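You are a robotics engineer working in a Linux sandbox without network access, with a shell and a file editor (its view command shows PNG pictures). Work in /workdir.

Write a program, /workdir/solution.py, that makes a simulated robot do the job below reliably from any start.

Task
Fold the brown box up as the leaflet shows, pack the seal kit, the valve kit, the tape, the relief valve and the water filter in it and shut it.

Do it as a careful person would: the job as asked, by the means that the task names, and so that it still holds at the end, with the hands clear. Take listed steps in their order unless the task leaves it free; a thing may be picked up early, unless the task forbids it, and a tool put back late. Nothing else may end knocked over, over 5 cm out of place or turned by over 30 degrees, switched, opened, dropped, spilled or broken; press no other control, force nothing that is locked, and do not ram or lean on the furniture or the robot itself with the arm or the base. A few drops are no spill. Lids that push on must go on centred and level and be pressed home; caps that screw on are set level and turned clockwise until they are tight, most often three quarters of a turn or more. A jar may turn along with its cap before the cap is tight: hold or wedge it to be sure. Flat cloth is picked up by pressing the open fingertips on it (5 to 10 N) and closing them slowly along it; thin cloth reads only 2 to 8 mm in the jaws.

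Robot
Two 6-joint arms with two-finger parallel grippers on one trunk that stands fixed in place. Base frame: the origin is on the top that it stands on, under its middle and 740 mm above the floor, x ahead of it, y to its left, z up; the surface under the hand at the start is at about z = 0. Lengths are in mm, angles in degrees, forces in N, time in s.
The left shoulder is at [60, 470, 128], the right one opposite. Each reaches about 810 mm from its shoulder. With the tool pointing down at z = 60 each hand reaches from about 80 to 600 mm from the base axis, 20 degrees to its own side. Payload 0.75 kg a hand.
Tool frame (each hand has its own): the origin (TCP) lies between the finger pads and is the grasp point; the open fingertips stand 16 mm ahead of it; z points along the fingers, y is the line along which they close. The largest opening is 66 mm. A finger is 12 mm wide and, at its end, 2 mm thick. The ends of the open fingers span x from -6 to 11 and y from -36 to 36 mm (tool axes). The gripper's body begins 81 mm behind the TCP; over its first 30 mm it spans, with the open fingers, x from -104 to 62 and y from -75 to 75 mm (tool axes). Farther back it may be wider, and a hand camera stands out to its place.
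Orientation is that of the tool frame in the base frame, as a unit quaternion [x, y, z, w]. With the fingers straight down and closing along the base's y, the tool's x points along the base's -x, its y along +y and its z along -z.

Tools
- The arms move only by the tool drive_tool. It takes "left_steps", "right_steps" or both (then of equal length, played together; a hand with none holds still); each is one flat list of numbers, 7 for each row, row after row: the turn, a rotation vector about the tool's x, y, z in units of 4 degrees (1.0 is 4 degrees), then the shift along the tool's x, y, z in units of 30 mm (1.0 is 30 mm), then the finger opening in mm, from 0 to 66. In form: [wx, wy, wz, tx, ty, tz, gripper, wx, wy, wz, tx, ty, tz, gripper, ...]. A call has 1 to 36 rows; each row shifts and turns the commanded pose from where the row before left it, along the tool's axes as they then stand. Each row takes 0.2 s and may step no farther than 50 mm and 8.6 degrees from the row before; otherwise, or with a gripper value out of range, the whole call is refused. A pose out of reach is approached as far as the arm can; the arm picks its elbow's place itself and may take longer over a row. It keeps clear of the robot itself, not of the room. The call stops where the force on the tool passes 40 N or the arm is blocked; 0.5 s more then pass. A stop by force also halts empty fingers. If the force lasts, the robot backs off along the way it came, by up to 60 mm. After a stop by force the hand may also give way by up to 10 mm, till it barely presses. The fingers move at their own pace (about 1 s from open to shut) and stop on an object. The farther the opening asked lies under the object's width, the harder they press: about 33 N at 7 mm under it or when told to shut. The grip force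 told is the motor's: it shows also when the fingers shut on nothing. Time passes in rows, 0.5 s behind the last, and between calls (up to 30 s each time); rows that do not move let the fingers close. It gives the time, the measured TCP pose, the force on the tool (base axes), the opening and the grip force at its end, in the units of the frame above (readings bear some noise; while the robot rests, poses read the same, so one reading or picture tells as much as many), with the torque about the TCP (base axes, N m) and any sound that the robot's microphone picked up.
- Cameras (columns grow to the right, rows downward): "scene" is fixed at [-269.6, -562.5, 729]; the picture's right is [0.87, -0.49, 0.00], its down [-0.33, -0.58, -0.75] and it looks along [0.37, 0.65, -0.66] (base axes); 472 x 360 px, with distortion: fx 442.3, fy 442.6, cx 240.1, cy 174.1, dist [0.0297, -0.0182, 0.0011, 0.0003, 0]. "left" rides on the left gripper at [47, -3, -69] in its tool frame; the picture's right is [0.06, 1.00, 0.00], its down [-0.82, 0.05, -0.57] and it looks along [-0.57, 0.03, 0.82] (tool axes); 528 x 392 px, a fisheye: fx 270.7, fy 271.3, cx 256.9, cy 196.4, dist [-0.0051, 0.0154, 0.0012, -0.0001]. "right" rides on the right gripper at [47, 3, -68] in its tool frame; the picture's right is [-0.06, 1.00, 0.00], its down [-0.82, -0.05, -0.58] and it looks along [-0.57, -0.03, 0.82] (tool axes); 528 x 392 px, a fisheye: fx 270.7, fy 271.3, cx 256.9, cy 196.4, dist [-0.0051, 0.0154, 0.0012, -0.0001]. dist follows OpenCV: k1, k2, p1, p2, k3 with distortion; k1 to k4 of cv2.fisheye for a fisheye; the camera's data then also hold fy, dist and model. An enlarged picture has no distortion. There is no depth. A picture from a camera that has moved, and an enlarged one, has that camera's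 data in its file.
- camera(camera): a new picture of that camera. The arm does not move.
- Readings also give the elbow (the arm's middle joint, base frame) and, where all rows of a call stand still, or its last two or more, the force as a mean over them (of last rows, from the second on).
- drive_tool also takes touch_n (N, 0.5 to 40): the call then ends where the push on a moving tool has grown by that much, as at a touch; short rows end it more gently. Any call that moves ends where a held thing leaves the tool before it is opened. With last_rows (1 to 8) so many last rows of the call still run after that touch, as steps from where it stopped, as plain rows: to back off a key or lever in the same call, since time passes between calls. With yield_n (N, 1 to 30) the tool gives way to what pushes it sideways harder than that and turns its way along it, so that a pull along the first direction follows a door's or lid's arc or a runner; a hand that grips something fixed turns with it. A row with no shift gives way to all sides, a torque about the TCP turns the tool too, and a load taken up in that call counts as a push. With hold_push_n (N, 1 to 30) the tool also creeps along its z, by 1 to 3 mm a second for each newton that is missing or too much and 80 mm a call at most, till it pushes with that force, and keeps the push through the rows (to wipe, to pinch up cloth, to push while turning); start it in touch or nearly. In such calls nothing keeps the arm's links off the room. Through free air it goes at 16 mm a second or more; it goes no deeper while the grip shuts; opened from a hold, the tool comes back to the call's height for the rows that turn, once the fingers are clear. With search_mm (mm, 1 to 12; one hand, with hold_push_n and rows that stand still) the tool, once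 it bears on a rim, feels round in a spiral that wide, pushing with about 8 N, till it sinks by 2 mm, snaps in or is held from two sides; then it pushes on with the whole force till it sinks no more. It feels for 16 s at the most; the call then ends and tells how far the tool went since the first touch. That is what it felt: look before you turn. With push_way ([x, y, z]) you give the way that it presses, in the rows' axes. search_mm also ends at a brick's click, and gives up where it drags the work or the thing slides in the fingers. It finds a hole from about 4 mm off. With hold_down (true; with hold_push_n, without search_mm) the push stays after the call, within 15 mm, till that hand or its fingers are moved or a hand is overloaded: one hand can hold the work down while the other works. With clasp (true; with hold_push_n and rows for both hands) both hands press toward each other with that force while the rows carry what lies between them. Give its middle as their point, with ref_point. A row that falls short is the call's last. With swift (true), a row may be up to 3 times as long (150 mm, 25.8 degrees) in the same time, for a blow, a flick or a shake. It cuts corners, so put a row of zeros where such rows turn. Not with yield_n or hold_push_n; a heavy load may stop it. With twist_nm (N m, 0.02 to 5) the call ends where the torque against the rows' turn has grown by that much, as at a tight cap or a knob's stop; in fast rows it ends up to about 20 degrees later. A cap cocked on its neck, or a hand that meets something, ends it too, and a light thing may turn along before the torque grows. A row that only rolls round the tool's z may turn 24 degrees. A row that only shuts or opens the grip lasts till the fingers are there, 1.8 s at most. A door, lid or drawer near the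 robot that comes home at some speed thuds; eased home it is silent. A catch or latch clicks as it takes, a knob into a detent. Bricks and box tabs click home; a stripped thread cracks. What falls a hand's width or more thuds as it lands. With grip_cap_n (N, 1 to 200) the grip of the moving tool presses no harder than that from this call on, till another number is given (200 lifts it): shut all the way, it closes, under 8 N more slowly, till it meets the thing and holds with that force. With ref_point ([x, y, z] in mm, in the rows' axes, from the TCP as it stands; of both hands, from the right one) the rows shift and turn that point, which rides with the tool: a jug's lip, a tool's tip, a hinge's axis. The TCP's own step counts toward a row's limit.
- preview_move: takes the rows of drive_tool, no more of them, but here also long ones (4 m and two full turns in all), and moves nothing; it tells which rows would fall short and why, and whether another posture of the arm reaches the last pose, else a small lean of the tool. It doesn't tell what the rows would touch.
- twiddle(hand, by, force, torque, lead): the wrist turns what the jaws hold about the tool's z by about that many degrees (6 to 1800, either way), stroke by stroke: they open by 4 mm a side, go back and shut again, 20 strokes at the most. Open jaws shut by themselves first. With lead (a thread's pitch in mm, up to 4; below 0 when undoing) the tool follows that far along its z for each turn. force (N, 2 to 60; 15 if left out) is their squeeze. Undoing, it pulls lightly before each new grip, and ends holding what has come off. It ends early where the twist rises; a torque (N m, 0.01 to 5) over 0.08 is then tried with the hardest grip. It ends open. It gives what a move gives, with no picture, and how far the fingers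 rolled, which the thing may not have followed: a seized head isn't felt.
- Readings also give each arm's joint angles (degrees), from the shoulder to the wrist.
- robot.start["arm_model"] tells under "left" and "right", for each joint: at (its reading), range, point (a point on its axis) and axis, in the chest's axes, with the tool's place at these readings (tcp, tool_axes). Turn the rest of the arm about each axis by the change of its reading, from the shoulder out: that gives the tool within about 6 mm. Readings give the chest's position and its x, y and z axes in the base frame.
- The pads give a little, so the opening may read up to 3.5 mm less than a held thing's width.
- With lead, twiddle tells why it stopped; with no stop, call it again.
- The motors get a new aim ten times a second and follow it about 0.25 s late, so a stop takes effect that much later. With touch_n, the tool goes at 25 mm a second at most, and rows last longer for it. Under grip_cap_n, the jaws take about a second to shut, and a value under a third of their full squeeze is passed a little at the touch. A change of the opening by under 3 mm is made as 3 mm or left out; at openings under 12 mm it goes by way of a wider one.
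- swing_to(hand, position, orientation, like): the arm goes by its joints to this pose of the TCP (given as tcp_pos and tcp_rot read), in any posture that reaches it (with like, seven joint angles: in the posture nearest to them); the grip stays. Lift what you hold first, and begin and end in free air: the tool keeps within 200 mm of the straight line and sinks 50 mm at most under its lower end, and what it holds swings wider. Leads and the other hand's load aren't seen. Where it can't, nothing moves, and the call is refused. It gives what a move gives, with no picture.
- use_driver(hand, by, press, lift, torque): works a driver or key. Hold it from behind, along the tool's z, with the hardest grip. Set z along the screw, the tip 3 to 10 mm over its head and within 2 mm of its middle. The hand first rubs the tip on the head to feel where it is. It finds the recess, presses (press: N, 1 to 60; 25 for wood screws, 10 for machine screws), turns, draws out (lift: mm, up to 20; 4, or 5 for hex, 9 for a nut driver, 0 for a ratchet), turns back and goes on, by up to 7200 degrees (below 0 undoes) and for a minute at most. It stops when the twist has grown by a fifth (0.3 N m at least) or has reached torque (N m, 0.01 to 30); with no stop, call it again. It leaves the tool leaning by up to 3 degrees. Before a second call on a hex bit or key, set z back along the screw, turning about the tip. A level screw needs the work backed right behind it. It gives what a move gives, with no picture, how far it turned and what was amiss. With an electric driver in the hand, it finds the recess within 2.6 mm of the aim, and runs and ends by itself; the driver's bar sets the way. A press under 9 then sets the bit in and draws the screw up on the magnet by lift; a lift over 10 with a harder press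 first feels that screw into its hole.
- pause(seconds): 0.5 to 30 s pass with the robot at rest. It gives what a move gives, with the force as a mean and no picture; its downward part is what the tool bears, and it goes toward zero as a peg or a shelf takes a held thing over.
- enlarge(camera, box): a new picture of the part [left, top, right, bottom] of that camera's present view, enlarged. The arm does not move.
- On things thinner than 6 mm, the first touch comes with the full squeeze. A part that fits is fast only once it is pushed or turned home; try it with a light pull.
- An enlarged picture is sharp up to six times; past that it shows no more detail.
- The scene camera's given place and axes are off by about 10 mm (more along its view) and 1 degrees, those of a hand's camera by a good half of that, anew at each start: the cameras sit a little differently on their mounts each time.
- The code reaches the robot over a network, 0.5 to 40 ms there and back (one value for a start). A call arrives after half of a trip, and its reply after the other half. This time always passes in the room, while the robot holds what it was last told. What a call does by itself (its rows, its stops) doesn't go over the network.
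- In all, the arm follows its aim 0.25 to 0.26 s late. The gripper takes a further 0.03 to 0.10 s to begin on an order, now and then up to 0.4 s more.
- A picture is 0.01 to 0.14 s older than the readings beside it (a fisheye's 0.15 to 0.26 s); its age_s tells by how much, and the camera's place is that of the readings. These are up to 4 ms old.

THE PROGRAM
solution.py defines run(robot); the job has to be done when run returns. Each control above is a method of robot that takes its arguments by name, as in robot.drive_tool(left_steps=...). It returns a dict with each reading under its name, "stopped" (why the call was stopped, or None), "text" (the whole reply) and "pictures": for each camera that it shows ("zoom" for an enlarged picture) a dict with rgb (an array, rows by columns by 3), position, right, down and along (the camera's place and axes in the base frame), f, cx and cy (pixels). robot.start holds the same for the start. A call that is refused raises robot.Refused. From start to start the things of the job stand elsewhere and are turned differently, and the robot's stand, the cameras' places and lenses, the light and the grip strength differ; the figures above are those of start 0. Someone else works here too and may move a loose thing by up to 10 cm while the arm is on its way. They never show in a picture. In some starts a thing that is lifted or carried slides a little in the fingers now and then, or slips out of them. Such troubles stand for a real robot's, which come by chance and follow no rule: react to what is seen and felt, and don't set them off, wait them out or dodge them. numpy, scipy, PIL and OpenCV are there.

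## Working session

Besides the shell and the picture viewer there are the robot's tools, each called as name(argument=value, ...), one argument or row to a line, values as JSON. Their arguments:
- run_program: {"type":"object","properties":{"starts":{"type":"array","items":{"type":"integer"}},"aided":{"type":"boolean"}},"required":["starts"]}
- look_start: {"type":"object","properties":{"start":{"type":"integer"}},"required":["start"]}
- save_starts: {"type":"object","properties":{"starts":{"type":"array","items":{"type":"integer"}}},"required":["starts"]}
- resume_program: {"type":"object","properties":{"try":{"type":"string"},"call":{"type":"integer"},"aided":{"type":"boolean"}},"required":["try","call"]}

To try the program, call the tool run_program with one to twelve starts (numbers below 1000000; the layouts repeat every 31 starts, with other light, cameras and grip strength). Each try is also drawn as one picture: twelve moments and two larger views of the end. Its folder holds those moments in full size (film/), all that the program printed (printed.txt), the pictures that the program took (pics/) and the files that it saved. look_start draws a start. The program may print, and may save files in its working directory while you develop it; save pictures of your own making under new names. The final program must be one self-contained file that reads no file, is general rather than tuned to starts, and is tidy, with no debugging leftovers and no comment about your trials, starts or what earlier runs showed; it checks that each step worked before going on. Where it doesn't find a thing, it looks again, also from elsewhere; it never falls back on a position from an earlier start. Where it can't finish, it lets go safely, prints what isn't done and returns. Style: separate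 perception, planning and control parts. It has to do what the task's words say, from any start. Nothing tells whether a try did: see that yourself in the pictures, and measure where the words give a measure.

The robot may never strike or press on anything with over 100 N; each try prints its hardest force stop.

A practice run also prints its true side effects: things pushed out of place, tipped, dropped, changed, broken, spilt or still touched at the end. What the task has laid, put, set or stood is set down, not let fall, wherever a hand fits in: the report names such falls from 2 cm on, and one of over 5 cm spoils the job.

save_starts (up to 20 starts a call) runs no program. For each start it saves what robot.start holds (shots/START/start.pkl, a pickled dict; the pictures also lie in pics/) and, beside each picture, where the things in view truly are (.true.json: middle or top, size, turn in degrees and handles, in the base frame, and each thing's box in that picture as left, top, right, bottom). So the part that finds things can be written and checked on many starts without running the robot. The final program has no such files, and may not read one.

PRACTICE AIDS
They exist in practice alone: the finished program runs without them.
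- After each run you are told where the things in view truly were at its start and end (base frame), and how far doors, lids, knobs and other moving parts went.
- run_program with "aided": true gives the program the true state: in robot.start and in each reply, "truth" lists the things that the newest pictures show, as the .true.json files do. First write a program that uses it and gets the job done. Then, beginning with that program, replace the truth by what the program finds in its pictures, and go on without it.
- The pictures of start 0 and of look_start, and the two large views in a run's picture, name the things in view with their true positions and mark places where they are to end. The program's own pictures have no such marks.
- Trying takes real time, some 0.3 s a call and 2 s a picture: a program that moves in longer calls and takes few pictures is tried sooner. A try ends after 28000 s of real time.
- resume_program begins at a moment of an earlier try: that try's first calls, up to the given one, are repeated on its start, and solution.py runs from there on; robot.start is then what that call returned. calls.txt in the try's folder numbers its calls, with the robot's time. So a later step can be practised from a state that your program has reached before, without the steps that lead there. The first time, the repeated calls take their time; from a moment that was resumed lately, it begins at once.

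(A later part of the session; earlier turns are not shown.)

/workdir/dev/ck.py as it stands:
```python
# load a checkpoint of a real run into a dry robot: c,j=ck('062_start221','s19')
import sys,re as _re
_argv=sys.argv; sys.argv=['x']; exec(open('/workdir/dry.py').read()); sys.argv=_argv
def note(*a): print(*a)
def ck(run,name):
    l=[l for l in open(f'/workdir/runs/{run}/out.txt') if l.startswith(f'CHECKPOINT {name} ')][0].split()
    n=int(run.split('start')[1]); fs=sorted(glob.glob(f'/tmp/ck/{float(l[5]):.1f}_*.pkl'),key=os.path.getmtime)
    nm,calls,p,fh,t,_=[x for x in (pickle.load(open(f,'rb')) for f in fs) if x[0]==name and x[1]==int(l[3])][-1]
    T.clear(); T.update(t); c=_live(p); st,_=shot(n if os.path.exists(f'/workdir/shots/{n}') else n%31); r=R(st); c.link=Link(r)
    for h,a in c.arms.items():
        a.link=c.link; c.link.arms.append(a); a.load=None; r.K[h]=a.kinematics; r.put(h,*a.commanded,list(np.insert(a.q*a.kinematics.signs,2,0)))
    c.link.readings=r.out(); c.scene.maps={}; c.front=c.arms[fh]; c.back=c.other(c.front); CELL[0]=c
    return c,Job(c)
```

```bash
cd /workdir && sed -n 420,700p src/h_job.py
```

```text
    def reach_for(self, name, place):
        """Brings the open front hand over a spare and looks again from there; gives the aim to take it at."""
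        cell, arm = self.cell, self.cell.front

        def taking(side):
            return taking_aim(place, cell.room.level(place), side, min(OPEN, SPARES[name].size[1] + 20),
                              arm.kinematics.shoulder)

        for _ in range(4):
            place = replace(place, yaw=self.box.yaw + 90) if name == "tape" else place
            side = cell.choose(arm, (1, -1), lambda side: [taking(side).backed(75), taking(side).backed(40)], HINGES)
            cell.travel({arm: taking(side).backed(75, gap=OPEN)})
            arm.trim()
            cell.wait()
            seen = cell.spot_spare(name, [cell.look(arm)], place, 110)
            if not seen:
                place = cell.hunt_spare(name)
                continue
            before, place = place, replace(seen, yaw=place.yaw + (name != "tape") * wrap(seen.yaw - place.yaw, 180))
            if place.off(before) < 25:
                return taking(side)
        raise Trouble(f"the {name} does not stay under the hand")

    def stow(self, name):
        """Carries the held spare to its berth and sets it down; gives the berth in the base frame."""
        cell, arm, width = self.cell, self.cell.front, SPARES[name].size[1]
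        berth = free_berth(name, self.packed)

        def motion(side):
            put = taking_aim(self.box.carrying(berth), CARD, side, width + 8, arm.kinematics.shoulder)
            return [put.backed(by, gap=None) for by in (70, 12, 0)]

        for _ in range(3):
            planned, arm.load = self.box, None
            side = cell.choose(arm, (1, -1), lambda side: [replace(aim, gap=width + 8) for aim in motion(side)], HINGES)
            arm.load = SPARES[name]
            cell.travel({arm: motion(side)[0]})
            cell.measure(slack=2)
            self.check_grip(arm, name, width - 8, width + 8)
            if self.box.off(planned) < 12:
                break
        self.set_down(motion(side)[2])
        return self.box.carrying(berth)

    def set_down(self, put):
        """From above the aim, the front hand lowers its load there and leaves it."""
        arm = self.cell.front
        arm.trim()
        arm.follow([put.backed(70), put.backed(12)])
        arm.trim()
        arm.follow([put], 20)
        gap, arm.load = min(OPEN, arm.read("finger_gap") + 10), None
        show(arm, "put", "x")
        arm.grip(gap, grip_cap_n=200)
        arm.follow([put.backed(70)], 100, rest=1)

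    def pack(self, name):
        cell, arm, width = self.cell, self.cell.front, SPARES[name].size[1]
        place = cell.find_spare(name)
        if wall_room(name, self.box.within(place)) < 0:
            take = self.reach_for(name, place)
            arm.follow([take.backed(40), take.backed(25), replace(take, speed=40)], 100)
            arm.grip(0, grip_cap_n=20)
            show(arm, "took", "x")
            self.check_grip(arm, name, width - 8, width + 8)
            arm.load = SPARES[name]
            arm.shift(50 * Z, 100, gap=None)
            try:
                berth = self.stow(name)
            except Trouble:
                if arm.load and arm.grip(0) > width - 8:
                    arm.shift(max(0, 70 - arm.aim.point[2]) * Z, gap=None)
                    cell.travel({arm: take.backed(70, gap=None)})
                    self.set_down(replace(take, gap=None))
                raise
            place = cell.spot_spare(name, [cell.look(arm)], berth, 20, 0.35) or cell.hunt_spare(name)
            if not cell.room.holds(place):
                raise Trouble(f"the {name} is not in the box")
        self.packed[name] = self.box.within(place)

    def tuck_lid(self):
        """The back hand lowers the lid; the front hand backs the box up, then bends the flap in."""
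        cell, presser, tucker = self.cell, self.cell.back, self.cell.front
        cell.travel({tucker: cell.resting(tucker)})
        cell.measure([], ["back", "lid"])

        def lowering():
            return passing(self.box, {"back": 90}, 5) + passing(self.box.folded({"back": 90}), {"lid": 64}, 9)[1:]

        def tucking():
            bending = passing(lowering()[-1], {"flap": 112}, 7)
            return bending + passing(bending[-1], {"lid": 80, "flap": 104}, 5)[1:]

        def stop(style):
            return Aim(self.box.at(0, -89, 38), self.box.axes @ facing(turn(X, style[0]) @ -Z, style[1] * X), 50.0)

        stand = cell.choose(tucker, list(itertools.product((45, 38, 56, 31), (1, -1))), lambda style: [
            replace(stop(style), box=lowering()[-1])] + tucking_aims(tucking(), stop(style).tool)[::3])
        style = cell.choose(presser, self.LOWERING_STYLES, lambda style: lowering_aims(lowering(), *style))
        behind = 20 * self.box.axes @ Y + 22 * (self.box.lid_slope > 90) * Z
        cell.approach({presser: lowering_aims(lowering(), *style)[0].moved(behind), tucker: stop(stand).backed(20)})
        tucker.follow([stop(stand)], 40)
        aims = lowering_aims(lowering(), *style)
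        for part in (aims[:5], aims[5:9], aims[9:12], aims[12:]):
            presser.follow(part, 40)
            show(presser, "part")
            presser.trim()
        cell.room.box = lowering()[-1]
        tucker.follow([stop(stand).backed(40), tucking_aims(tucking(), tucker.aim.tool)[0].backed(35)])
        tucker.trim()
        cell.measure([], ["lid", "flap"])
        aims = tucking_aims(tucking(), tucker.aim.tool)
        tucker.follow(aims[:7], 25)
        show(tucker, "tucked")
        together({tucker: aims[7:], presser: lowering_aims(tucking()[7:], *style)}, 20)
        show(presser, "in")
        tucker.shift(-30 * self.box.axes @ Y + 15 * Z)
        self.expect({"back": 90, "lid": 84, "flap": 92})
        return style

    def shut(self):
        """Leaflet step 9."""
        cell, presser = self.cell, self.cell.back

        def home(style):
            return lowering_aims([self.box.folded({"back": 90, "lid": 91})], *style)[0]

        if self.box.lid_slope < 167:
            style = self.tuck_lid()
        else:
            style = cell.choose(presser, self.LOWERING_STYLES, lambda style: [home(style)])
            cell.approach({presser: home(style).moved(65 * Z + 8 * self.box.axes @ Y)})
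            presser.shift(-40 * Z)
        for push in (0, 5):
            presser.follow([replace(home(style), force=home(style).force - push * Z)], 20, rest=2)
            show(presser, "home")
            if presser.miss()[2] < 1.5:
                break
        self.expect({"back": 89, "lid": 91, "flap": 90})
        presser.follow([presser.aim.moved(ZERO), presser.aim.backed(70)], 30)
        cell.rest()
        cell.wait(5)
        cell.measure(["lid"])
        if self.box.lid_slope < 175:
            raise Trouble("the lid is not down")

    def slide_to(self, x, y, yaw, rising, slack):
        """Takes the box by its far side and slides it to where the `rising` panels have room, unless it is about there."""
        cell, arm, wall = self.cell, self.cell.back, f"{self.far} side"
        goal = berth(cell.room, self.station(x, y, yaw), STANDING + rising)
        if self.box.off(goal) < slack:
            return
        places = sliding_way(cell.room, goal, [name for name in HINGES
                                               if self.box.point(name, PANELS[name].spot(30, 0))[2] > 4])

        def motion(index):
            grip = pinching_aims(self.box, wall, [PANELS[wall].spot(31, along) for along in (0, -30, 30)],
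                                 -vec(*PANELS[wall].outward, 0))[index]
            return [grip.backed(45), grip] + [carried(grip, self.box, there.folded({wall: 94}), wall) for there in places]

        index = cell.assess(arm, [motion(index) for index in range(30)])[0].argmax()
        cell.approach({arm: motion(index)[0], cell.front: cell.resting(cell.front)})
        above, grip, *way = motion(index)
        arm.follow([above.backed(-10), grip])
        arm.grip(0)
        self.check_grip(arm, wall)
        arm.follow([aim.moved(Z, gap=None) for aim in (grip, *way)], 70)
        show(arm, "slid")
        arm.grip(grip.gap)
        cell.room.box = goal
        arm.follow([arm.aim.backed(45)], 100)
        cell.measure(slack=8)
        if self.box.off(goal) > 16:
            raise Trouble("the box has not come along")

    def carry_to(self, x, y, yaw, slack):
        """Takes the box by its front wall and slides it to a place, unless it is within the slack of it."""
        cell, arm = self.cell, self.cell.front
        goal = berth(cell.room, self.station(x, y, yaw), HINGES)
        if self.box.off(goal) < slack:
            return
        cell.let_go(arm)
        cell.travel({cell.back: cell.resting(cell.back)})
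        self.take_front()
        for _ in range(3):
            arm.follow([carried(arm.aim, self.box, there) for there in sliding_way(cell.room, goal, HINGES)], 30)
            cell.room.box = goal
            cell.measure(slack=8)
            if self.box.off(goal) < 7:
                break
        arm.grip(30)
        self.withdraw({arm: 70})
        cell.measure([], ["back", "lid"])
        if self.box.off(goal) > 20:
            raise Trouble("the box has not come along")

    def steps(self):
        near, far = self.near, self.far
        ears = [f"{near} front ear", f"{near} back ear", f"{far} back ear", f"{far} front ear"]
        clear_of_mast = partial(self.slide_to, 168, 220, 0, [])
        clear_of_arm = partial(self.slide_to, 175, 30, 5, HINGES)
        turned, square = partial(self.carry_to, 170, 36, 11), partial(self.carry_to, 175, 30, 4)
        return [Step(f"fold the {far} side up", self.draw_out, partial(self.fold_side, f"{far} side"), [f"{far} side"]),
                Step(f"fold the {near} side up", partial(clear_of_mast, 12), partial(self.fold_side, f"{near} side"),
                     [f"{near} side"]),
                *[Step(f"fold the {ear} in", partial(clear_of_mast, 40), partial(self.fold_ear, ear), []) for ear in ears],
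                Step("fold the front wall up", partial(clear_of_mast, 50), self.lift_front, ["front"]),
                Step("roll the front wall over and lock it", partial(clear_of_arm, 15), self.roll_front, FRONT),
                Step("fold the back wall up", partial(clear_of_arm, 15), self.raise_back, ["lid"]),
                *[Step(f"fold the {side} wing in", partial(turned, slack), partial(self.fold_wing, f"{side} wing"),
                       ["lid", f"{side} wing"]) for side, slack in ((near, 11), (far, 20))],
                Step("fold the flap in", partial(square, 12), self.fold_flap, ["lid"]),
                *[Step(f"pack the {name}", partial(square, 22), partial(self.pack, name), []) for name in SPARES],
                Step("shut the lid", partial(square, 25), self.shut, ["lid"])]

    def attempt(self, step, tries=5):
        """Runs a step. Where it fails, lets go, looks at the box and runs it again."""
        for left in reversed(range(tries)):
            try:
                step.place()
                return step.act()
            except Trouble as trouble:
                trace(trouble)
                if not left:
                    raise
                print(f"Trying again: {trouble}.")
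                self.cell.let_go(*self.cell.arms.values())
                self.cell.measure(step.doubtful, slack=8)


def run(robot):
    cell = Cell(robot)
    undone = ["fold the box", "pack it", "shut it"]
    try:
        cell.get_ready()
        job = Job(cell)
        undone = [step.name for step in job.steps()]
        for step in job.steps():
            job.attempt(step)
            undone.remove(step.name)
        print("The box is folded, packed and shut.")
    except Trouble as trouble:
        cell.let_go(*cell.arms.values())
        with suppress(Trouble):
            cell.rest()
        print(f"Stopped because {trouble}. Not done: {'; '.join(undone)}.")
```

```bash
cd /workdir && cat src/f_control.py src/g_cell.py
```

```text
# ======================================================================================
# Control
# ======================================================================================

class Link:
    """The calls to the robot, and its latest readings."""

    def __init__(self, robot):
        self.robot = robot
        self.readings = robot.start
        self.arms = []

    def call(self, name, **arguments):
        try:
            reply = getattr(self.robot, name)(**arguments)
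        except self.robot.Refused as refusal:
            raise Trouble(f"{name} was refused: {refusal}") from refusal
        if "left_tcp_pos" in reply:
            self.readings = reply
        return reply


class Arm:
    """Moves one hand to true poses, allowing for the errors, sag and friction of its soft joints."""

    WEIGHTS = vec(22.7, 14.2, 9.4, -1.7)                # N, to go with Kinematics.weight_levers
    SAG = vec(0, 0.14, 0.11, 0.3, 0.3, 0)               # degrees for each N m of weight
    GIVE = vec(0.7, 0.125, 0.135, 0.4, 0.8, 3.0)        # degrees for each N m of push
    LAG = vec(0.28, 0.38, 0.55, 0.18, 0.15, 0.35)       # degrees that friction holds a joint back
    LOADED_LAG = vec(0, 0.035, 0, 0, 0, 0)              # the same for each N m of weight

    def __init__(self, link, hand):
        self.link, self.hand = link, hand
        link.arms.append(self)
        start = link.readings
        self.kinematics = Kinematics(start["arm_model"][hand], vec(*start["chest position"]))
        self.errors = ArmErrors()
        tcp, tool = self.read_pose()
        camera = View(hand, start["pictures"][hand])
        self.mount = (camera.position - tcp) @ tool, tool.T @ camera.axes
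        self.gap, self.load = OPEN, None
        self.restart()

    def restart(self, tool=None):
        """Takes the arm as it stands. A stop leaves the robot commanding about that place, and the same `tool`."""
        self.q = self.joints()
        self.aim = self.pose()
        self.lead, self.bias = np.zeros(6), np.zeros(6)
        tcp, standing = self.command(self.q, ZERO, TIP)
        self.commanded = tcp, standing if tool is None else tool
        self.in_step = False

    def read(self, name):
        return self.link.readings[f"{self.hand}_{name}"]

    def read_pose(self):
        return vec(*self.read("tcp_pos")), Rotation.from_quat(self.read("tcp_rot")).as_matrix()

    def read_joints(self):
        rounded = np.array(self.read("joint angles"))[Kinematics.REAL_JOINTS] * self.kinematics.signs
        return self.kinematics.inverse(*self.read_pose(), rounded)

    def joints(self):
        return self.read_joints() + self.errors.joints

    def aim_of(self, q, contact=TIP):
        tcp, tool = self.kinematics.forward(q)
        return Aim(tcp + self.errors.base + tool @ contact, tool, contact=contact)

    def pose(self, contact=TIP):
        """Where the hand truly is."""
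        return self.aim_of(self.joints(), contact)

    def miss(self):
        """From the last aim to where its point truly is."""
        return self.pose(self.aim.contact).point - self.aim.point

    def joints_for(self, aims, near=None):
        return self.kinematics.inverse(np.array([aim.tcp for aim in aims]) - self.errors.base,
                                       np.array([aim.tool for aim in aims]), near)

    def balls(self, q=None, gap=None):
        centres, radii = arm_balls(self.kinematics, self.joints() if q is None else q,
                                   self.read("finger_gap") if gap is None else gap, self.load)
        return centres + self.errors.base, radii

    def as_read(self, points):
        """About where the robot itself takes these points of the arm to be."""
        shoulder = self.kinematics.shoulder
        return (points - self.errors.base - shoulder) @ turn(Z, self.errors.joints[0]) + shoulder

    def command(self, q, force, contact):
        """The pose to ask for so that the joints come to rest at q and push with the force."""
        weight = self.kinematics.weight_levers(q) @ self.WEIGHTS
        return self.kinematics.forward(
            q - self.errors.joints - self.bias - self.SAG * weight
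            + self.lead * (self.LAG + self.LOADED_LAG * np.abs(weight))
            + self.GIVE * self.kinematics.torques(q, contact, force))

    def advance(self, q, aim):
        """Takes one small step as commanded; gives its shift and turn in the tool's former axes."""
        self.lead = np.clip(self.lead + (q - self.q) / 0.08, -1, 1)
        self.q, self.aim = q, aim
        self.gap = self.gap if aim.gap is None else aim.gap
        (tcp, tool), self.commanded = self.commanded, self.command(q, aim.force, aim.contact)
        return (self.commanded[0] - tcp) @ tool, to_rotvec(tool.T @ self.commanded[1])

    def step_counts(self, aims, speed):
        """How many rows it takes from aim to aim at so many mm a second."""
        counts = []
        for last, aim in zip([self.aim] + aims, aims):
            pace = aim.speed or speed
            counts.append(1 + int(max(np.linalg.norm(aim.point - last.tcp - last.tool @ aim.contact) / (0.2 * pace),
                                      np.linalg.norm(to_rotvec(last.tool.T @ aim.tool)) / min(7.0, 0.3 * pace),
                                      np.linalg.norm(aim.force - last.force) / 6)))
        return counts

    def steps_along(self, aims, speed=60.0, counts=None):
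        """Steps that run straight from aim to aim."""
        steps = []
        for last, aim, count in zip([self.aim] + aims, aims, counts or self.step_counts(aims, speed)):
            start, twist = last.tcp + last.tool @ aim.contact, to_rotvec(last.tool.T @ aim.tool)
            for share in np.arange(1, count + 1) / count:
                steps.append(replace(aim, point=start + share * (aim.point - start),
                                     tool=last.tool @ from_rotvec(share * twist),
                                     force=last.force + share * (aim.force - last.force)))
        joints = self.joints_for(steps, self.q)
        if self.kinematics.room(joints).min() < min(0, self.kinematics.room(self.q)) - 1:
            raise Trouble(f"the {self.hand} arm does not reach")
        return list(zip(joints, steps))

    def steps_through(self, way, gap=None):
        """Steps that run through a list of joint angles, easing in and out."""
        way = np.array(way)
        change = np.abs(np.diff(way, axis=0))
        length = np.r_[0, np.cumsum(np.linalg.norm(change / vec(4.5, 5, 7, 8, 9, 8), axis=1) + 1e-6)]
        pace = np.ones(int(length[-1]) + 3)
        pace[[0, -2, -1]] = 0.5, 0.6, 0.25
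        along = np.cumsum(pace) / pace.sum() * length[-1]
        joints = np.array([np.interp(along, length, way[:, k]) for k in range(6)]).T
        return [(q, replace(self.aim_of(q), gap=gap)) for q in joints]

    def follow(self, aims, speed=60.0, rest=0, **options):
        return play({self: self.steps_along(aims, speed)}, rest, **options)

    def shift(self, by, speed=60.0, rest=0, **changes):
        return self.follow([self.aim.moved(by, **changes)], speed, rest)

    def grip(self, gap, **options):
        """Moves the fingers only; gives the opening that they come to."""
        play({self: [(self.q, replace(self.aim, gap=gap))]}, **options)
        return self.read("finger_gap")

    def trim(self):
        """In free air: takes what the joints are still off by into all further commands."""
        off = self.joints() - self.q
        self.bias = np.clip(self.bias + 0.8 * off, -1.5, 1.5)
        self.q = self.joints()

    def swing(self, q):
        """Goes there by the robot's own joint move, after which its command is known exactly."""
        self.lead, self.bias = np.sign(q - self.joints()), np.zeros(6)
        tcp, tool = self.command(q, ZERO, TIP)
        like = np.insert(q * self.kinematics.signs, 2, 0)
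        reply = self.link.call("swing_to", hand=self.hand, position=tcp.tolist(), like=like.tolist(),
                               orientation=Rotation.from_matrix(tool).as_quat().tolist())
        self.q, self.aim, self.commanded, self.in_step = q, self.aim_of(q), (tcp, tool), True
        if reply["stopped"]:
            self.restart()
            raise Trouble(reply["stopped"])


def play(steps, rest=0, leeway=12.0, **options):
    """Runs steps for one arm or for both together, then so many still rows; gives the replies' text.

    Card that comes free of the fingers stops both arms, and so does a row that falls short. The steps then
    go on, unless a load was lost or rows have fallen short by more than the leeway in all.
    """
    link, count = next(iter(steps)).link, max(map(len, steps.values())) + rest
    steps = {arm: own + own[-1:] * (count - len(own)) for arm, own in steps.items()}
    rows, step_of_row, states = {arm: [] for arm in steps}, [], []
    for index in range(count):
        moves = {arm: arm.advance(*own[index]) for arm, own in steps.items()}
        parts = 1 + int(max(max(np.linalg.norm(shift) / 48, np.linalg.norm(twist) / 8.4)
                            for shift, twist in moves.values()))
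        step_of_row += [index] * parts
        states.append([(arm.q, arm.aim, arm.lead, arm.gap, arm.commanded) for arm in link.arms])
        for arm, (shift, twist) in moves.items():
            rows[arm] += [[*(twist / parts / 4), *(shift / parts / 30 @ from_rotvec(twist * k / parts)), arm.gap]
                          for k in range(parts)]
    text = ""
    for first in range(0, len(step_of_row), 36):
        batch = {f"{arm.hand}_steps": np.ravel(own[first:first + 36]).tolist() for arm, own in rows.items()}
        reply = link.call("drive_tool", **batch, **options)
        text, stopped = text + reply["text"], reply["stopped"]
        if not stopped and "out of reach" not in reply["text"]:
            continue
        row = re.search(r"(?:stopped in|the arm can:) rows? (\d+)", reply["text"])
        index = step_of_row[:first + (int(row.group(1)) if row else 36)][-1]
        for arm, state in zip(link.arms, states[index]):
            arm.q, arm.aim, arm.lead, arm.gap, arm.commanded = state
            arm.in_step = False
        if stopped:
            left = {arm: steps[arm][index:] if arm in steps else [(arm.q, arm.aim)] for arm in link.arms}
            for arm in link.arms:
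                arm.restart(arm.commanded[1])
            if "left the tool" not in stopped:
                raise Trouble(stopped)
            if any(arm.load for arm in steps):
                raise Trouble("a thing has slipped from the fingers")
        else:
            left = {arm: own[index + 1:] for arm, own in steps.items() if index + 1 < count}
            short = re.search(r"short by ([\d.]+) mm and ([\d.]+)", reply["text"])
            leeway -= max(1.0, sum(map(float, short.groups()))) if short else 7
            if leeway < 0:
                raise Trouble("a move fell short")
        return text + (play(left, leeway=leeway) if left else "")
    return text


def together(ways, speed=60.0):
    """Takes both hands through equally many aims, so that they reach each pair at the same time."""
    counts = np.max([arm.step_counts(aims, speed) for arm, aims in ways.items()], 0).tolist()
    return play({arm: arm.steps_along(aims, counts=counts) for arm, aims in ways.items()})


MIDDLE = (120.0, 0.0, 0.0)      # of the part of the table that the hands reach


class Cell:
    """Both arms, the cameras and what is known of the table."""

    def __init__(self, robot):
        self.link = Link(robot)
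        self.arms = {hand: Arm(self.link, hand) for hand in ("left", "right")}
        self.back, self.front = self.arms.values()      # the arms at the box's lid and at its front wall
        self.room = Room([arm.kinematics.shoulder for arm in self.arms.values()], Box(*MIDDLE))
        self.gains = dict.fromkeys(("scene", *self.arms), 1.0)
        self.scene = self.view("scene", robot.start["pictures"]["scene"])
        self.balance([self.scene], colour_gains([self.scene]))

    @property
    def box(self):
        return self.room.box

    def other(self, arm):
        return self.arms["left" if arm.hand == "right" else "right"]

    def assess(self, arm, motions, boxes=None, spared=()):
        return Planner(arm, self.room).assess(motions, boxes or [self.box], spared)

    def choose(self, arm, styles, motion, spared=()):
        """The style of a motion that suits an arm best while the other one stays where it is."""
        merits = [Planner(arm, self.room, self.other(arm).balls()).assess([motion(style)], [self.box], spared)[0][0]
                  for style in styles]
        note("merit", round(max(merits), 1), styles[np.argmax(merits)])
        if max(merits) < -9:
            raise Trouble(f"the {arm.hand} hand has no room to work")
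        return styles[np.argmax(merits)]

    def travel(self, goals):
        """Takes one arm or both through free air to their aims, by way of their rest if need be."""
        for arm, aim in goals.items():
            if aim.gap is not None and aim.gap < arm.gap - 10:
                arm.grip(aim.gap)
        if not (self.try_travel(goals)
                or self.try_travel({arm: self.resting(arm) for arm in goals}) and self.try_travel(goals)):
            raise Trouble("an arm has no free way")
        for arm in goals:
            if not arm.in_step:
                arm.swing(arm.q)

    def try_travel(self, goals):
        """Moves the arms together if they can, else in turn; tells whether there was a way."""
        joints = {arm: arm.joints_for([aim])[0] for arm, aim in goals.items()}
        gaps = {arm: max(arm.read("finger_gap"), aim.gap or 0) for arm, aim in goals.items()}

        def steps(arm, other_balls=None):
            way = Planner(arm, self.room, other_balls).route(joints[arm], gaps[arm])
            return way and arm.steps_through(way, goals[arm].gap)

        for arm in goals:
            arm.bias = np.zeros(6)
        if len(goals) == 2:
            both = {arm: steps(arm) for arm in goals}
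            if all(both.values()) and self.pass_freely(both, gaps):
                play(both)
                return True
        for first in goals:
            second = self.other(first)
            plan = {first: steps(first, second.balls())}
            if plan[first] and second in goals:
                plan[second] = steps(second, first.balls(joints[first], gaps[first]))
            if all(plan.values()):
                for arm, own in plan.items():
                    play({arm: own})
                return True
        return False

    @staticmethod
    def pass_freely(steps, gaps):
        apart = []
        for index in range(max(map(len, steps.values()))):
            (centres, radii), (other_centres, other_radii) = (
                arm.balls(own[min(index, len(own) - 1)][0], gaps[arm]) for arm, own in steps.items())
            apart.append((cdist(centres, other_centres) - radii[:, None] - other_radii).min())
        return min(apart) > max(8, min(35, apart[0] - 2, apart[-1] - 2))

    def wait(self, seconds=0.5):
        return self.link.call("pause", seconds=seconds)["text"]

    def view(self, camera, picture=None):
        picture = picture or self.link.call("camera", camera=camera)["pictures"][camera]
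        view = View(camera, picture, self.gains[camera])
        view.hands = tuple(np.concatenate(parts) for parts in zip(*(arm.balls() for arm in self.arms.values())))
        return view

    def balance(self, views, gains):
        """Corrects the colours of these views and of all that their camera takes from now on."""
        self.gains[views[0].camera] *= gains
        for view in views:
            view.rgb, view.maps = view.rgb * gains, {}

    def look(self, arm):
        """A picture by the hand's camera, with that camera's true place."""
        view = self.view(arm.hand)
        view.joints = arm.read_joints()
        view.position, view.axes = arm.errors.camera_place(arm.kinematics, view)
        return view

    def zoom(self, point, width):
        """An enlarged picture by the scene camera of so many mm round a point."""
        scene = self.scene
        half = vec(0.5, 0.38) * width * scene.focal / np.linalg.norm(point - scene.position)
        size = vec(*scene.rgb.shape[1::-1])
        middle = np.clip(scene.project(point), np.minimum(half, size / 2), np.maximum(size - half, size / 2))
        corners = np.r_[np.maximum(middle - half, 0), np.minimum(middle + half, size)]
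        reply = self.link.call("enlarge", camera="scene", box=corners.astype(int).tolist())
        view = self.view("scene", reply["pictures"]["zoom"])
        view.position, view.axes = scene.position, scene.axes @ scene.told[1].T @ view.axes
        return view

    def resting(self, arm):
        """The open hand high and drawn back to its own side."""
        toward = self.box.at(0, 0, 0) - arm.kinematics.shoulder
        return replace(arm.aim_of(vec(0.8 * atan2(toward[1], toward[0]), -28, 108, 0, 85, 0)), gap=OPEN)

    def rest(self):
        self.travel({arm: self.resting(arm) for arm in self.arms.values()})

    def let_go(self, *arms):
        """Takes the push off these hands, loosens their grip and draws them back from the work."""
        with suppress(Trouble):
            together({arm: [arm.aim.moved(ZERO, gap=None, force=force) for force in (arm.aim.force * Z, ZERO)]
                      for arm in arms})
        for arm in arms:
            with suppress(Trouble):
                arm.load = None
                arm.grip(min(OPEN, arm.read("finger_gap") + 16), grip_cap_n=200)
                if arm.aim.point[2] < 200:
                    ways = [[arm.aim.backed(by, gap=None), arm.aim.backed(by).moved((60 - by) * Z, gap=None)]
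                            for by in (45, 20, 0)]
                    arm.follow(ways[self.assess(arm, ways, spared=None)[0].argmax()])

    def survey(self):
        """Looks for blank, leaflet and board in the scene picture; tells whether all are seen."""
        box, share = search_box([self.scene], Box(*MIDDLE), 300, 180)
        if share < 0.2:
            return False
        self.room.box = fit_box([self.scene], box, {"x": 5, "y": 5, "yaw": 2}, (3,))
        self.back, self.front = sorted(self.arms.values(), key=lambda arm: -box.local(arm.kinematics.shoulder)[1])
        return self.find_furniture([self.scene])

    def find_furniture(self, views):
        """The leaflet faces the blank from its right; the board may lie anywhere."""
        beside = Placed(*self.box.at(350, -110, 0)[:2], self.box.yaw - 90)
        found = (search([(view, [LEAFLET_BORDER]) for view in views], beside, 240, 50, 20),
                 search([(view, [BOARD_BORDER]) for view in views], Placed(*MIDDLE), 380, 90, 20))
        self.room.leaflet, self.room.board = (place if share > 0.22 else None for place, share in found)
        return bool(self.room.leaflet and self.room.board)

    def view_blank(self):
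        """Pictures of the flat blank from several postures of both arms."""
        postures = []
        for arm, end in ((self.back, 1), (self.front, -1)):
            targets = [self.box.at(x, end * y, 0) for x in (-110, 0, 110) for y in (-30, 60, 130)]
            postures.append(spread_out(Planner(arm, self.room).lookouts(targets, (170, 260), 900), 5))
        views = []
        for pair in zip(*postures):
            goals = {arm: arm.aim_of(q) for arm, q in zip((self.back, self.front), pair)}
            crowded = Planner(self.back, self.room, self.front.balls(pair[1])).clearance(pair[0], OPEN)[0] < 40
            for lookers in ([[arm] for arm in goals] if crowded else [goals]):
                with suppress(Trouble):
                    self.travel({arm: goals[arm] if arm in lookers else self.resting(arm) for arm in goals})
                    self.wait()
                    views += [self.look(arm) for arm in lookers]
        return views

    def calibrate(self, views):
        """Learns the errors of arms and hand cameras from the flat blank; tells whether all fits."""
        errors, sightings = {}, []
        for hand, arm in self.arms.items():
            own = [view for view in views if view.camera == hand]
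            if len(own) < 3:
                return False
            self.balance(own, colour_gains(own))
            errors[hand] = ArmErrors(np.r_[np.zeros(9), camera_shift(own, arm.mount), ZERO])
            for view in own:
                view.position, view.axes = errors[hand].camera_place(arm.kinematics, view)
                edges = align_view(view, self.box)
                if len(edges[0]) > 40:
                    sightings.append((view, edges))
            if sum(view.camera == hand for view, _ in sightings) < 3:
                return False
        errors, box, miss = fit_arm_errors({hand: arm.kinematics for hand, arm in self.arms.items()},
                                           sightings, errors, self.box)
        note("calib", [len(edges[0]) for _, edges in sightings], round(miss, 2))
        if miss > 0.6:
            return False
        self.room.box = box
        for hand, arm in self.arms.items():
            arm.errors = errors[hand]
            arm.swing(arm.q)
        return True

    def get_ready(self):
        """Finds the things on the table and calibrates all cameras; looks anew where that fails."""
        for _ in range(4):
            self.room.doubt = 25.0
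            seen, before = self.survey(), self.scene
            for arm in self.arms.values():
                arm.swing(Planner(arm, self.room).raised(arm.q, 30))
            self.rest()
            views = self.view_blank() if seen else []
            self.rest()
            self.scene = self.view("scene")
            if seen and self.relocated([self.scene]).off(self.box) < 8 and self.calibrate(views):
                self.balance([before, self.scene], card_gains(self.scene, align_view(self.scene, self.box)))
                before.position, before.axes = self.scene.position, self.scene.axes
                self.room.doubt = 0.0
                if self.find_furniture([before, self.scene]):
                    return
        raise Trouble("the blank, the leaflet and the board are not all seen")

    def relocated(self, views):
        """The box where its silhouette is, if that is plainly not where it was taken to be."""
        found, share = search_box(views, self.box, 110, 35)
        return found if share > max(0.1, 1.4 * search_box(views, self.box, 2, 1, 2)[1] + 0.03) else self.box

    def measure(self, doubtful=(), loose=(), slack=5.0):
        """Looks with all cameras where the box is. `doubtful` creases may stand at any angle."""
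        self.wait()
        views = [self.look(arm) for arm in self.arms.values()] + [self.zoom(self.box.at(0, 30, 30), 560)]
        box = self.relocated(views)
        spreads = {"x": slack, "y": slack, "yaw": slack / 2.5, **dict.fromkeys(loose, 5.0)}
        if doubtful:
            silhouettes = Silhouettes(views)
            if "lid" in doubtful:
                box = silhouettes.scan_lid(box)
                spreads.update(dict.fromkeys(("back", "lid", "flap"), 8.0))
            for name in [name for name in doubtful if name not in spreads]:
                box = silhouettes.scan(fit_box(views, box, spreads), {name: range(0, 121, 4)})
                spreads[name] = 5.0
        self.room.box = fit_box(views, box, spreads)

    def approach(self, goals, loose=()):
        """Travels to aims at the box and makes sure that it has stayed in its place meanwhile."""
        planned = self.box
        self.travel(goals)
        self.measure([], loose)
        if self.box.off(planned) > 12:
            raise Trouble("the box is not where it was")
        for arm in goals:
            arm.trim()

    def spot_spare(self, name, views, near, reach, needed=0.48):
        """The spare where these views show it, or None."""
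        place, share = search_spare(views, name, near, reach, self.room.level(near))
        if self.room.level(place) != self.room.level(near):
            place, share = search_spare(views, name, place, 20, self.room.level(place))
        note("spot", name, views[0].camera, round(place.x), round(place.y), round(place.yaw), round(float(share), 2))
        return place if share > needed else None

    def find_spare(self, name):
        board = self.room.board
        return self.spot_spare(name, [self.zoom(board.at(0, 0, 0), 560)], board, 170) or self.hunt_spare(name)

    def hunt_spare(self, name):
        """The front hand looks for a spare from above: on the board, in the box and on the table round them."""
        arm, board = self.front, self.room.board
        shoulder = arm.kinematics.shoulder
        bearing = atan2(*(board.at(0, 0, 0) - shoulder)[1::-1])
        around = [Placed(*(shoulder + 330 * turn(Z, bearing + by) @ X)[:2], 0) for by in (-40, 0, 40)]
        for near in (board, self.box, *around, self.box, board):
            with suppress(Trouble):
                postures = Planner(arm, self.room, self.back.balls()).lookouts([near.at(0, 0, 0)], (230, 290), 200)
                self.travel({arm: replace(arm.aim_of(spread_out(postures, 1)[0]), gap=OPEN)})
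                self.wait()
                if place := self.spot_spare(name, [self.look(arm)], near, 190):
                    return place
        raise Trouble(f"the {name} is nowhere to be seen")
```

```bash
cd /workdir && cat log.sh; cut -c1-210 runs/067_start329/out.txt | head -40; echo ======; grep -n "" runs/067_start322/out.txt | cut -c1-230 | sed -n 25,75p
```

```text
#!/bin/bash
# prints out.txt of every start of the newest run (or run $1)
cd /workdir; n=${1:-$(ls runs | tail -1 | cut -d_ -f1)}; date +%H:%M
for d in runs/${n}_*; do echo "### $d"; grep -v -E "${X:-^calib}" $d/out.txt | grep -E "${G:-.}" | cut -c1-${W:-170} | tail -${N:-60}; done
calib [150, 138, 121, 120, 45, 183, 189, 186, 178, 129] 0.17
ready [-3.7 -0.5 -0.1] ('leaflet', array([0. , 2.8, 0.1])) ('board', array([-1.6,  3.2,  0.4]))
CHECKPOINT cal call 34 t 73.9 [91 188 1] 
pair 11.3 9.9 16.1
meas #40 t81 [-0.6 -0.6  0. ]
meas #45 t85 [-0.6 -0.  -0. ]
down   #46 l (167.8 -0.7 0.2) e(1.0 -0.7 0.2) F(0 -1 6) g0 [91 187 1] 
push   #47 l (159.5 -1.6 3.2) e(-0.2 -1.6 3.1) F(18 -4 -2) g0 [91 187 1] rs=3
lift   #48 l (126.9 -3.6 40.8) e(-15.0 -3.6 -0.7) F(2 -3 -3) g0 [102 186 0] front=1 rs=6
meas #53 t95 [-0.  -0.4  0.5] rs 5/6
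down   #54 l (167.8 -2.0 4.5) e(0.4 -2.0 0.2) F(-0 -1 5) g0 [102 186 0] front=1 rs=6
push   #55 l (159.7 -2.7 8.4) e(0.0 -2.7 3.8) F(20 -4 1) g0 [102 186 0] front=1 rs=9
lift   #56 l (138.4 -2.6 43.8) e(-3.5 -2.6 2.3) F(10 -5 2) g0 [102 186 0] front=1 rs=55
meas #61 t106 [-0.3 -0.4  0.6] rs 17/24
pair -7.3 -13.6 17.9
pair -63.7 -84.0 16.9
TROUBLE #62 the hands have no room to work together | take_stand < _dts < fold_side [101 187 0] rs=24
meas #71 t116 [-0.2  0.3  0.6] rs 24/24
pair -4.5 -10.1 17.8
pair -63.6 -83.9 16.8
TROUBLE #74 an arm has no free way | travel < approach < take_stand < _dts < fold_side [101 187 0] rs=24
meas #81 t129 [-0.   0.2  0.6] rs 21/24
pair -6.5 -12.3 16.1
pair -64.1 -84.5 16.7
TROUBLE #81 the hands have no room to work together | take_stand < _dts < fold_side [101 187 0] rs=24
meas #88 t133 [-0.   0.1  0.6] rs 21/24
pair -6.5 -12.3 16.1
pair -64.1 -84.5 16.7
TROUBLE #88 the hands have no room to work together | take_stand < _dts < fold_side [101 187 0] rs=24
meas #95 t137 [-0.   0.2  0.6] rs 21/24
pair -6.5 -12.4 16.1
pair -64.1 -84.5 16.7
TROUBLE #95 the hands have no room to work together | take_stand < _dts < fold_side [101 187 0] rs=24
EXC take_stand:1860 < _dts:2589 < fold_side:1972 < attempt:2444 < go:2571 < exp:2598 < run:2540 <run_path>.Trouble: the hands have no room to work together
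real 356 cpu 18 [101 187 0] rs=24
======
25:way [101.8 192.4  12.1] 14
26:meas #98 t145 [-1.2 -0.4  0.7]
27:slid   #101 l (176.5 -54.8 35.8) e(-2.3 -4.7 2.4) F(-2 5 0) g2 [134 206 -2 t1] rs=94 rbe=-38 rfe=-38
28:meas #107 t153 [-1.5  0.1  0.4]
29:pair 14.8 16.6 14.2
30:meas #113 t161 [-1.6  0.   0.3]
31:meas #118 t165 [-1.6 -0.4  0.4]
32:down   #119 l (-167.7 -0.6 1.2) e(-0.9 -0.6 1.2) F(2 4 27) g0 [134 205 -2] rs=92 rbe=-38 rfe=-38
33:push   #120 l (-157.9 -1.8 1.1) e(1.9 -1.8 -0.1) F(-17 -7 -2) g0 [134 205 -2] rs=92 rbe=-38 rfe=-38
34:lift   #121 l (-128.5 -0.1 38.9) e(13.4 -0.1 -3.7) F(-1 0 -4) g0 [131 205 -2] rs=92 rbe=-38 rfe=-38 ls=3
35:meas #126 t175 [-1.6 -0.8  0.6] ls 3/3
36:down   #127 l (-168.4 -0.7 4.1) e(-1.2 -0.7 1.2) F(2 2 21) g0 [131 205 -2] rs=92 rbe=-38 rfe=-38 ls=3
37:push   #128 l (-158.1 -1.5 4.1) e(1.6 -1.5 0.1) F(-15 -5 -1) g0 [131 205 -2] rs=92 rbe=-38 rfe=-38 ls=3
38:lift   #129 l (-140.7 -1.0 40.9) e(1.1 -1.0 -1.6) F(-8 0 -2) g0 [131 205 -2] rs=92 rbe=-38 rfe=-38 ls=48
39:meas #134 t186 [-1.6 -0.6  0.6] ls 21/19
40:pair 17.1 17.0 17.1
41:meas #140 t191 [-1.7 -0.5  0.5]
42:over   #143 l (-75.4 15.4 25.4) e(-4.1 0.4 6.6) F(-11 5 25) g0 [131 204 -1] rs=92 rbe=-38 rfe=-38 ls=144 lbe=-18 lfe=-18
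43:held   #149 l (-71.2 15.3 18.3) e(0.1 0.3 -0.5) F(-6 -3 7) g0 [131 204 -1] rs=92 rbe=-38 rfe=-38 ls=157 lbe=-66 lfe=-66
44:meas #154 t213 [-1.  -0.6 -0.4] ls 72/92
45:over   #156 l (-71.3 15.6 21.2) e(-0.0 0.6 2.4) F(-3 1 14) g0 [131 204 -1] rs=92 rbe=-38 rfe=-38 ls=153 lbe=-50 lfe=-50
46:held   #162 l (-70.5 15.5 19.6) e(0.8 0.5 0.8) F(-3 -1 3) g0 [131 204 -1] rs=92 rbe=-38 rfe=-38 ls=156 lbe=-65 lfe=-65
47:meas #167 t231 [-1.1 -0.8 -0.3] ls 72/94
48:CHECKPOINT s1 call 169 t 234.5 [131 204 -1] rs=92 rbe=-38 rfe=-38 ls=94 lbe=-38 lfe=-38
49:berth [148.  219.5  -4.5] 14
50:pair 12.6 11.3 17.4
51:meas #174 t240 [-0.4 -0.3 -0.1]
52:grip   #177 l (-104.9 -127.5 41.2) e(0.4 -5.0 5.2) F(-2 3 1) g2 [131 204 -1] rs=92 rbe~-38 rfe=-38 ls=92 lbe=-38
53:held   #180 l (-69.1 -60.1 43.8) e(16.9 -21.1 8.5) F(8 -7 10) g15 [115 213 1] rs=92 rbe~-38 rfe=-38 ls=94 lbe=-38 lfe=94
54:TROUBLE #180 the left front ear is not between the fingers | check_grip < fold_ear [115 213 1] rs=92 rbe~-38 rfe=-38 ls=94 lbe=-38 lfe=94
55:meas #189 t270 [-0.6  0.   0.2]
56:berth [148.  219.5  -4.5] 14
57:pair 14.2 13.4 16.5
58:meas #194 t277 [-0.6  0.4  0.1]
59:grip   #197 l (-76.1 -112.8 36.0) e(0.9 -0.6 1.1) F(0 -4 -1) g0 [113 213 1] rs=92 rbe~-38 rfe=-38 ls=94 lbe=-38 lfe=94
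60:TROUBLE #197 the left front ear is not between the fingers | check_grip < fold_ear [113 213 1] rs=92 rbe~-38 rfe=-38 ls=94 lbe=-38 lfe=94
61:meas #206 t292 [-0.4 -0.5  0. ]
62:berth [148.  219.5  -4.5] 14
63:pair 15.5 14.9 17.7
64:meas #211 t296 [-0.7 -0.4  0. ]
65:grip   #214 l (-75.1 -112.1 33.3) e(2.0 0.1 -1.7) F(-1 -7 -2) g0 [113 213 1] rs=92 rbe~-38 rfe=-38 ls=94 lbe=-38 lfe=94
66:TROUBLE #214 the left front ear is not between the fingers | check_grip < fold_ear [113 213 1] rs=92 rbe~-38 rfe=-38 ls=94 lbe=-38 lfe=94
67:meas #223 t310 [-0.5 -0.6  0.1]
68:berth [148.  219.5  -4.5] 14
69:pair 15.4 14.7 17.7
70:meas #228 t315 [-0.8 -0.6  0. ]
71:grip   #231 l (-77.2 -109.3 33.8) e(-0.1 2.9 -1.2) F(-1 -5 -3) g0 [113 213 1] rs=92 rbe~-38 rfe=-38 ls=94 lbe=-38 lfe=94
72:TROUBLE #231 the left front ear is not between the fingers | check_grip < fold_ear [113 213 1] rs=92 rbe~-38 rfe=-38 ls=94 lbe=-38 lfe=94
73:meas #240 t330 [-0.5  0.3  0. ]
74:berth [148.  219.5  -4.5] 14
75:pair 15.3 14.7 17.7
```

```bash
cd /workdir && cat dev/dbg.py; cat /tmp/t5.py | head -50
```

```text
import pickle,time,os,traceback,builtins
np.set_printoptions(precision=1,suppress=True,linewidth=200)
VIEWS=[]; T={}; LOG=[]; CALLS=[0]; CELL=[None]; PICS=[]; SEEN=[]
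def note(*a):
    with open('out.txt','a') as f: builtins.print(*a,file=f)
def _truth(r):
    if 'truth' in r: SEEN[:]=[t['name'].replace('brown box ','') for t in r['truth']]
    for t in r.get('truth',[]): T[t['name'].replace('brown box ','')]=t
_call=Link.call
def _dcall(self,name,**k):
    r=_call(self,name,**k); CALLS[0]+=1; _truth(r); c=CELL[0]
    if 'left_tcp_pos' in r:
        extra=[l for l in r['text'].split('\n') if l and not l.startswith(('time','left_','right_','chest','left joints','right joints','stops so far'))]
        if extra and 'DRY' not in globals(): note('  !',[e[:230] for e in extra])
        if c and name=='drive_tool': LOG.append({h:(a.read_joints(),a.kinematics.inverse(*a.commanded,a.q),a.lead.copy(),a.aim.force,a.kinematics.weight_levers(a.q),len(k.get(h+'_steps',[]))//7,a.read('wrist_force')) for h,a in c.arms.items()})
    return r
Link.call=_dcall
def _wrapview(f):
    def g(self,*a,**k):
        v=f(self,*a,**k); d=dict(v.__dict__,maps={}); d['rgb']=np.round(v.rgb*np.minimum(1,255/np.maximum(v.rgb.max(-1,keepdims=True),1))).astype(np.uint8); b=self.room.box
        PICS.append((d,(b.x,b.y,b.yaw,dict(b.angles)),dict(T),list(SEEN),CALLS[0])); return v
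    return g
Cell.look=_wrapview(Cell.look); Cell.zoom=_wrapview(Cell.zoom)
NAMES={'front':'front wall','rim':'wall top','inner':'inner wall','back':'back wall','flap':'lid flap','left wing':'left lid wing','right wing':'right lid wing'}
def true_angles(): return {n:T[NAMES.get(n,n)]['now'] for n in HINGES if NAMES.get(n,n) in T}
def true_box():
    b=T['brown box']; return Box(*b['centre'][:2],b['yaw']).folded(true_angles())
def short(n): return ''.join(w[0] for w in n.split()) if ' ' in n else n
def state():
    if 'brown box' not in T: return ''
    b=T['brown box']
    return f"[{b['centre'][0]:.0f} {b['centre'][1]:.0f} {b['yaw']:.0f}"+(f" t{b['tilt']}" if b.get('tilt') else '')+"] "+' '.join(f"{short(n)}{'=' if NAMES.get(n,n) in SEEN else '~'}{a:.0f}" for n,a in true_angles().items() if abs(a)>.5 and not(true_angles().get('inner',0)>85 and n in STANDING+FRONT and abs(a-90)<3))
def show(arm,tag='',only=None):
    c=CELL[0]; B=c.box; s=state()
    if only: s=' '.join(w for w in s.split() if w[0] in '[-0123456789t' or w.replace('~','=').split('=')[0] in only.split())
    f=lambda v:' '.join(f'{x:.1f}' for x in v)
    note(f"{str(tag):6} #{CALLS[0]} {arm.hand[0]} ({f(B.local(arm.pose(arm.aim.contact).point))}) e({f(arm.miss()@B.axes)}) F({' '.join(f'{x:.0f}' for x in vec(*arm.read('wrist_force'))@B.axes)}) g{arm.read('finger_gap'):.0f}",s)
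def key(r): return '_'.join(f'{v:.0f}' for v in r['left_tcp_pos']+r['right_tcp_pos'])
def _plain(o):
    if type(o).__module__==Box.__module__: return {'__c':type(o).__name__,'d':{k:_plain(v) for k,v in o.__dict__.items() if k not in('link','front','back','frames','maps')}}
    if isinstance(o,dict): return {k:_plain(v) for k,v in o.items()}
    if isinstance(o,list): return [_plain(v) for v in o]
    return o
def _live(o):
    if isinstance(o,dict) and '__c' in o:
        x=object.__new__(globals()[o['__c']]); x.__dict__.update({k:_live(v) for k,v in o['d'].items()}); return x
    if isinstance(o,dict): return {k:_live(v) for k,v in o.items()}
    if isinstance(o,list): return [_live(v) for v in o]
    return o
def checkpoint(c,name):
    r=c.link.call('pause',seconds=0.5); note('CHECKPOINT',name,'call',CALLS[0],'t',r['time'],state())
    os.makedirs('/tmp/ck',exist_ok=True)
    pickle.dump((name,CALLS[0],_plain(c),c.front.hand,dict(T),np.r_[r['left_tcp_pos'],r['right_tcp_pos'],r['time']]),open(f"/tmp/ck/{r['time']:.1f}_{key(r)}.pkl",'wb'))
def restore(robot):
    import glob
    r=robot.start; k=np.r_[r['time'],r['left_tcp_pos'],r['right_tcp_pos']]
    f=min(glob.glob('/tmp/ck/*.pkl'),key=lambda f:np.abs(np.array([float(x) for x in f[8:-4].split('_')])-k).sum()-1e-6*os.path.getmtime(f))
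    name,CALLS[0],p,fh,t,_=pickle.load(open(f,'rb')); T.update(t); c=_live(p); c.link=Link(robot)
    for a in c.arms.values(): a.link=c.link; c.link.arms.append(a); a.load=None
    c.scene.maps={}; c.front=c.arms[fh]; c.back=c.other(c.front); note('RESUMED',name,f,k); return c,name
def aided_room(c):
    for n,a in(('box leaflet','leaflet'),('spares board','board')):
        if n in T: setattr(c.room,a,Placed(*T[n]['centre'][:2],T[n]['yaw']))
    if c.room.leaflet is None and abs(wrap(c.box.yaw))<90: c.room.leaflet=Placed(385,85,-90)
def run(robot):
    t=time.time(); _truth(robot.start)
    try:
        if robot.start['time']<1: c,name=Cell(robot),None
        else: c,name=restore(robot)
        CELL[0]=c; exp(c,name)
    except Exception: note('EXC',' < '.join(f'{f.name}:{f.lineno}' for f in traceback.extract_tb(__import__('sys').exc_info()[2])[::-1]),traceback.format_exc().strip().split(chr(10))[-1])
    finally:
        pickle.dump((LOG,PICS),open('log.pkl','wb')); note('real',round(time.time()-t),'cpu',round(time.process_time()),state())
def setup(c):
    c.get_ready(); c.off=vec(c.box.x,c.box.y,c.box.yaw)-vec(*T['brown box']['centre'][:2],T['brown box']['yaw']) if T else None
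    note('ready',c.off,*[(a,vec(*astuple(getattr(c.room,a)))-(vec(*T[n]['centre'][:2],T[n]['yaw']) if n in T else 0)) for n,a in(('box leaflet','leaflet'),('spares board','board'))])
    checkpoint(c,'cal')
def trace(t): note('TROUBLE',f'#{CALLS[0]}',str(t)[:90],'|',' < '.join(f.name for f in traceback.extract_tb(t.__traceback__)[:0:-1]),state())
from dataclasses import astuple
def inst():
    if 'DRY' in globals(): return int(os.environ.get('I',0))
    for i in range(99):
        try: os.mkdir(f'/tmp/inst/{i}'); note('instance',i); return i
        except FileExistsError: pass
_measure=Cell.measure
USE_TRUTH=False
def _dmeasure(c,doubtful=(),loose=(),*a,**k):
    if 'DRY' in globals(): return
    r=_measure(c,doubtful,loose,*a,**k); b=c.box; ta=true_angles()
    if not T: return note(f"meas #{CALLS[0]} t{c.link.readings['time']:.0f}",vec(b.x,b.y,b.yaw),*[f"{short(n)} {b.angles[n]:.0f}" for n in (*doubtful,*loose)])
    d=vec(b.x,b.y,b.yaw)-vec(*T['brown box']['centre'][:2],T['brown box']['yaw'])-c.off; d[2]=wrap(d[2])
    note(f"meas #{CALLS[0]} t{c.link.readings['time']:.0f}",d,*[f"{short(n)} {b.angles[n]:.0f}/{ta.get(n,-99):.0f}" for n in (*doubtful,*loose)])
    bad={n:ta[n] for n in (*doubtful,*loose) if NAMES.get(n,n) in SEEN and abs(ta[n]-b.angles[n])>6}
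    if USE_TRUTH and bad: note('  BAD',bad); c.room.box=b.folded(bad)
    return r
Cell.measure=_dmeasure
def go(c,at,upto=99):
    if at is None: setup(c)
    j=Job(c); first=0 if at in(None,'cal') else int(at[1:])+1 if at[0]=='s' else 99
    for i,st in enumerate(j.steps()):
        if first<=i<=upto: j.attempt(st); checkpoint(c,f's{i}')
    return j
def peek(c,arm,tag,at=(0,-40,30),w=380,only=None):
    c.zoom(c.box.at(*at),w); show(arm,tag,only)
def why(c,arm,m,box=None,spared=()):
    P=Planner(arm,c.room); box=box or c.box; out=[]
    for q,aim in zip(arm.joints_for(m),m):
        ce,ra=arm.balls(q,aim.gap or 0); nf=2*len(FINGER_BALLS)
        box=aim.box or box; oc,orr=c.other(arm).balls()
        d={'other':(cdist(ce,oc)-orr).min(1)-5-ra,'thing':c.room.things_distance(ce)-ra,'room':c.room.distance(ce)-ra,'plinth':(c.room.plinth_distance(ce)-ra)[:-LINK_BALLS],'box':np.r_[box.distance(ce[:nf],spared)+8,box.distance(ce[nf:])]-ra,'table':np.r_[np.full(nf,99),ce[nf:,2]]-ra}
        k=min(d,key=lambda k:d[k].min()); e=P.ease(q[None])[0]
        out.append((f"{k}{d[k].argmin()}:{d[k].min():.0f}" if d[k].min()<18 else '.')+(f"/e{e:.0f}" if e<-2 else ''))
    note('why',arm.hand[0],*out)
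_ts=Job.take_stand
def _dts(self,styles,motion,spots,press,boxes,spared,*a):
    if os.environ.get('WHY'):
        for s in styles[:int(os.environ['WHY'])]:
            for arm in(self.cell.back,self.cell.front): why(self.cell,arm,motion(s),boxes[0])
    return _ts(self,styles,motion,spots,press,boxes,spared,*a)
Job.take_stand=_dts
_ch=Cell.choose
def _dch(c,arm,styles,motion,spared=()):
    if os.environ.get('CH'):
        for s in styles[:int(os.environ['CH'])]: note(s); why(c,arm,motion(s),None,spared)
    return _ch(c,arm,styles,motion,spared)
Cell.choose=_dch
exec(open('/workdir/dev/ck.py').read())
import glob,collections
st,tr=shot(0); K={h:Kinematics(st['arm_model'][h],vec(*st['chest position'])) for h in('left','right')}
S=collections.defaultdict(list)
for r in sorted(glob.glob('/workdir/runs/06[124567]_*'))+sorted(glob.glob('/workdir/runs/059_*')):
    LOG_,P=pickle.load(open(f'{r}/log.pkl','rb')); last=None
    for e in LOG_:
        for h in e:
            f=e[h][3]
            if f[2]<-17 and np.hypot(*f[:2])>8.5:
                q=e[h][0]; tcp,tool=K[h].forward(q); lean=np.degrees(np.arccos(-tool[2,2])); rd=np.array(e[h][6])
                reach=np.linalg.norm((tcp-K[h].shoulder)[:2]); key_=(h,round(lean/6),round(reach/40))
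                if reach>400 and key_!=last: S[(int(round((lean-10)/12)*12+10),int(np.sign(tool[2,0])))].append(f"{rd[:2]@f[:2]/(f[:2]@f[:2]):.1f}({np.degrees(np.arcsin(tool[2,1]))*np.sign(tool[:2,1]@f[:2]):.0f})")
                last=key_
for k in sorted(S): print(k,len(S[k]),*S[k][:70])
```

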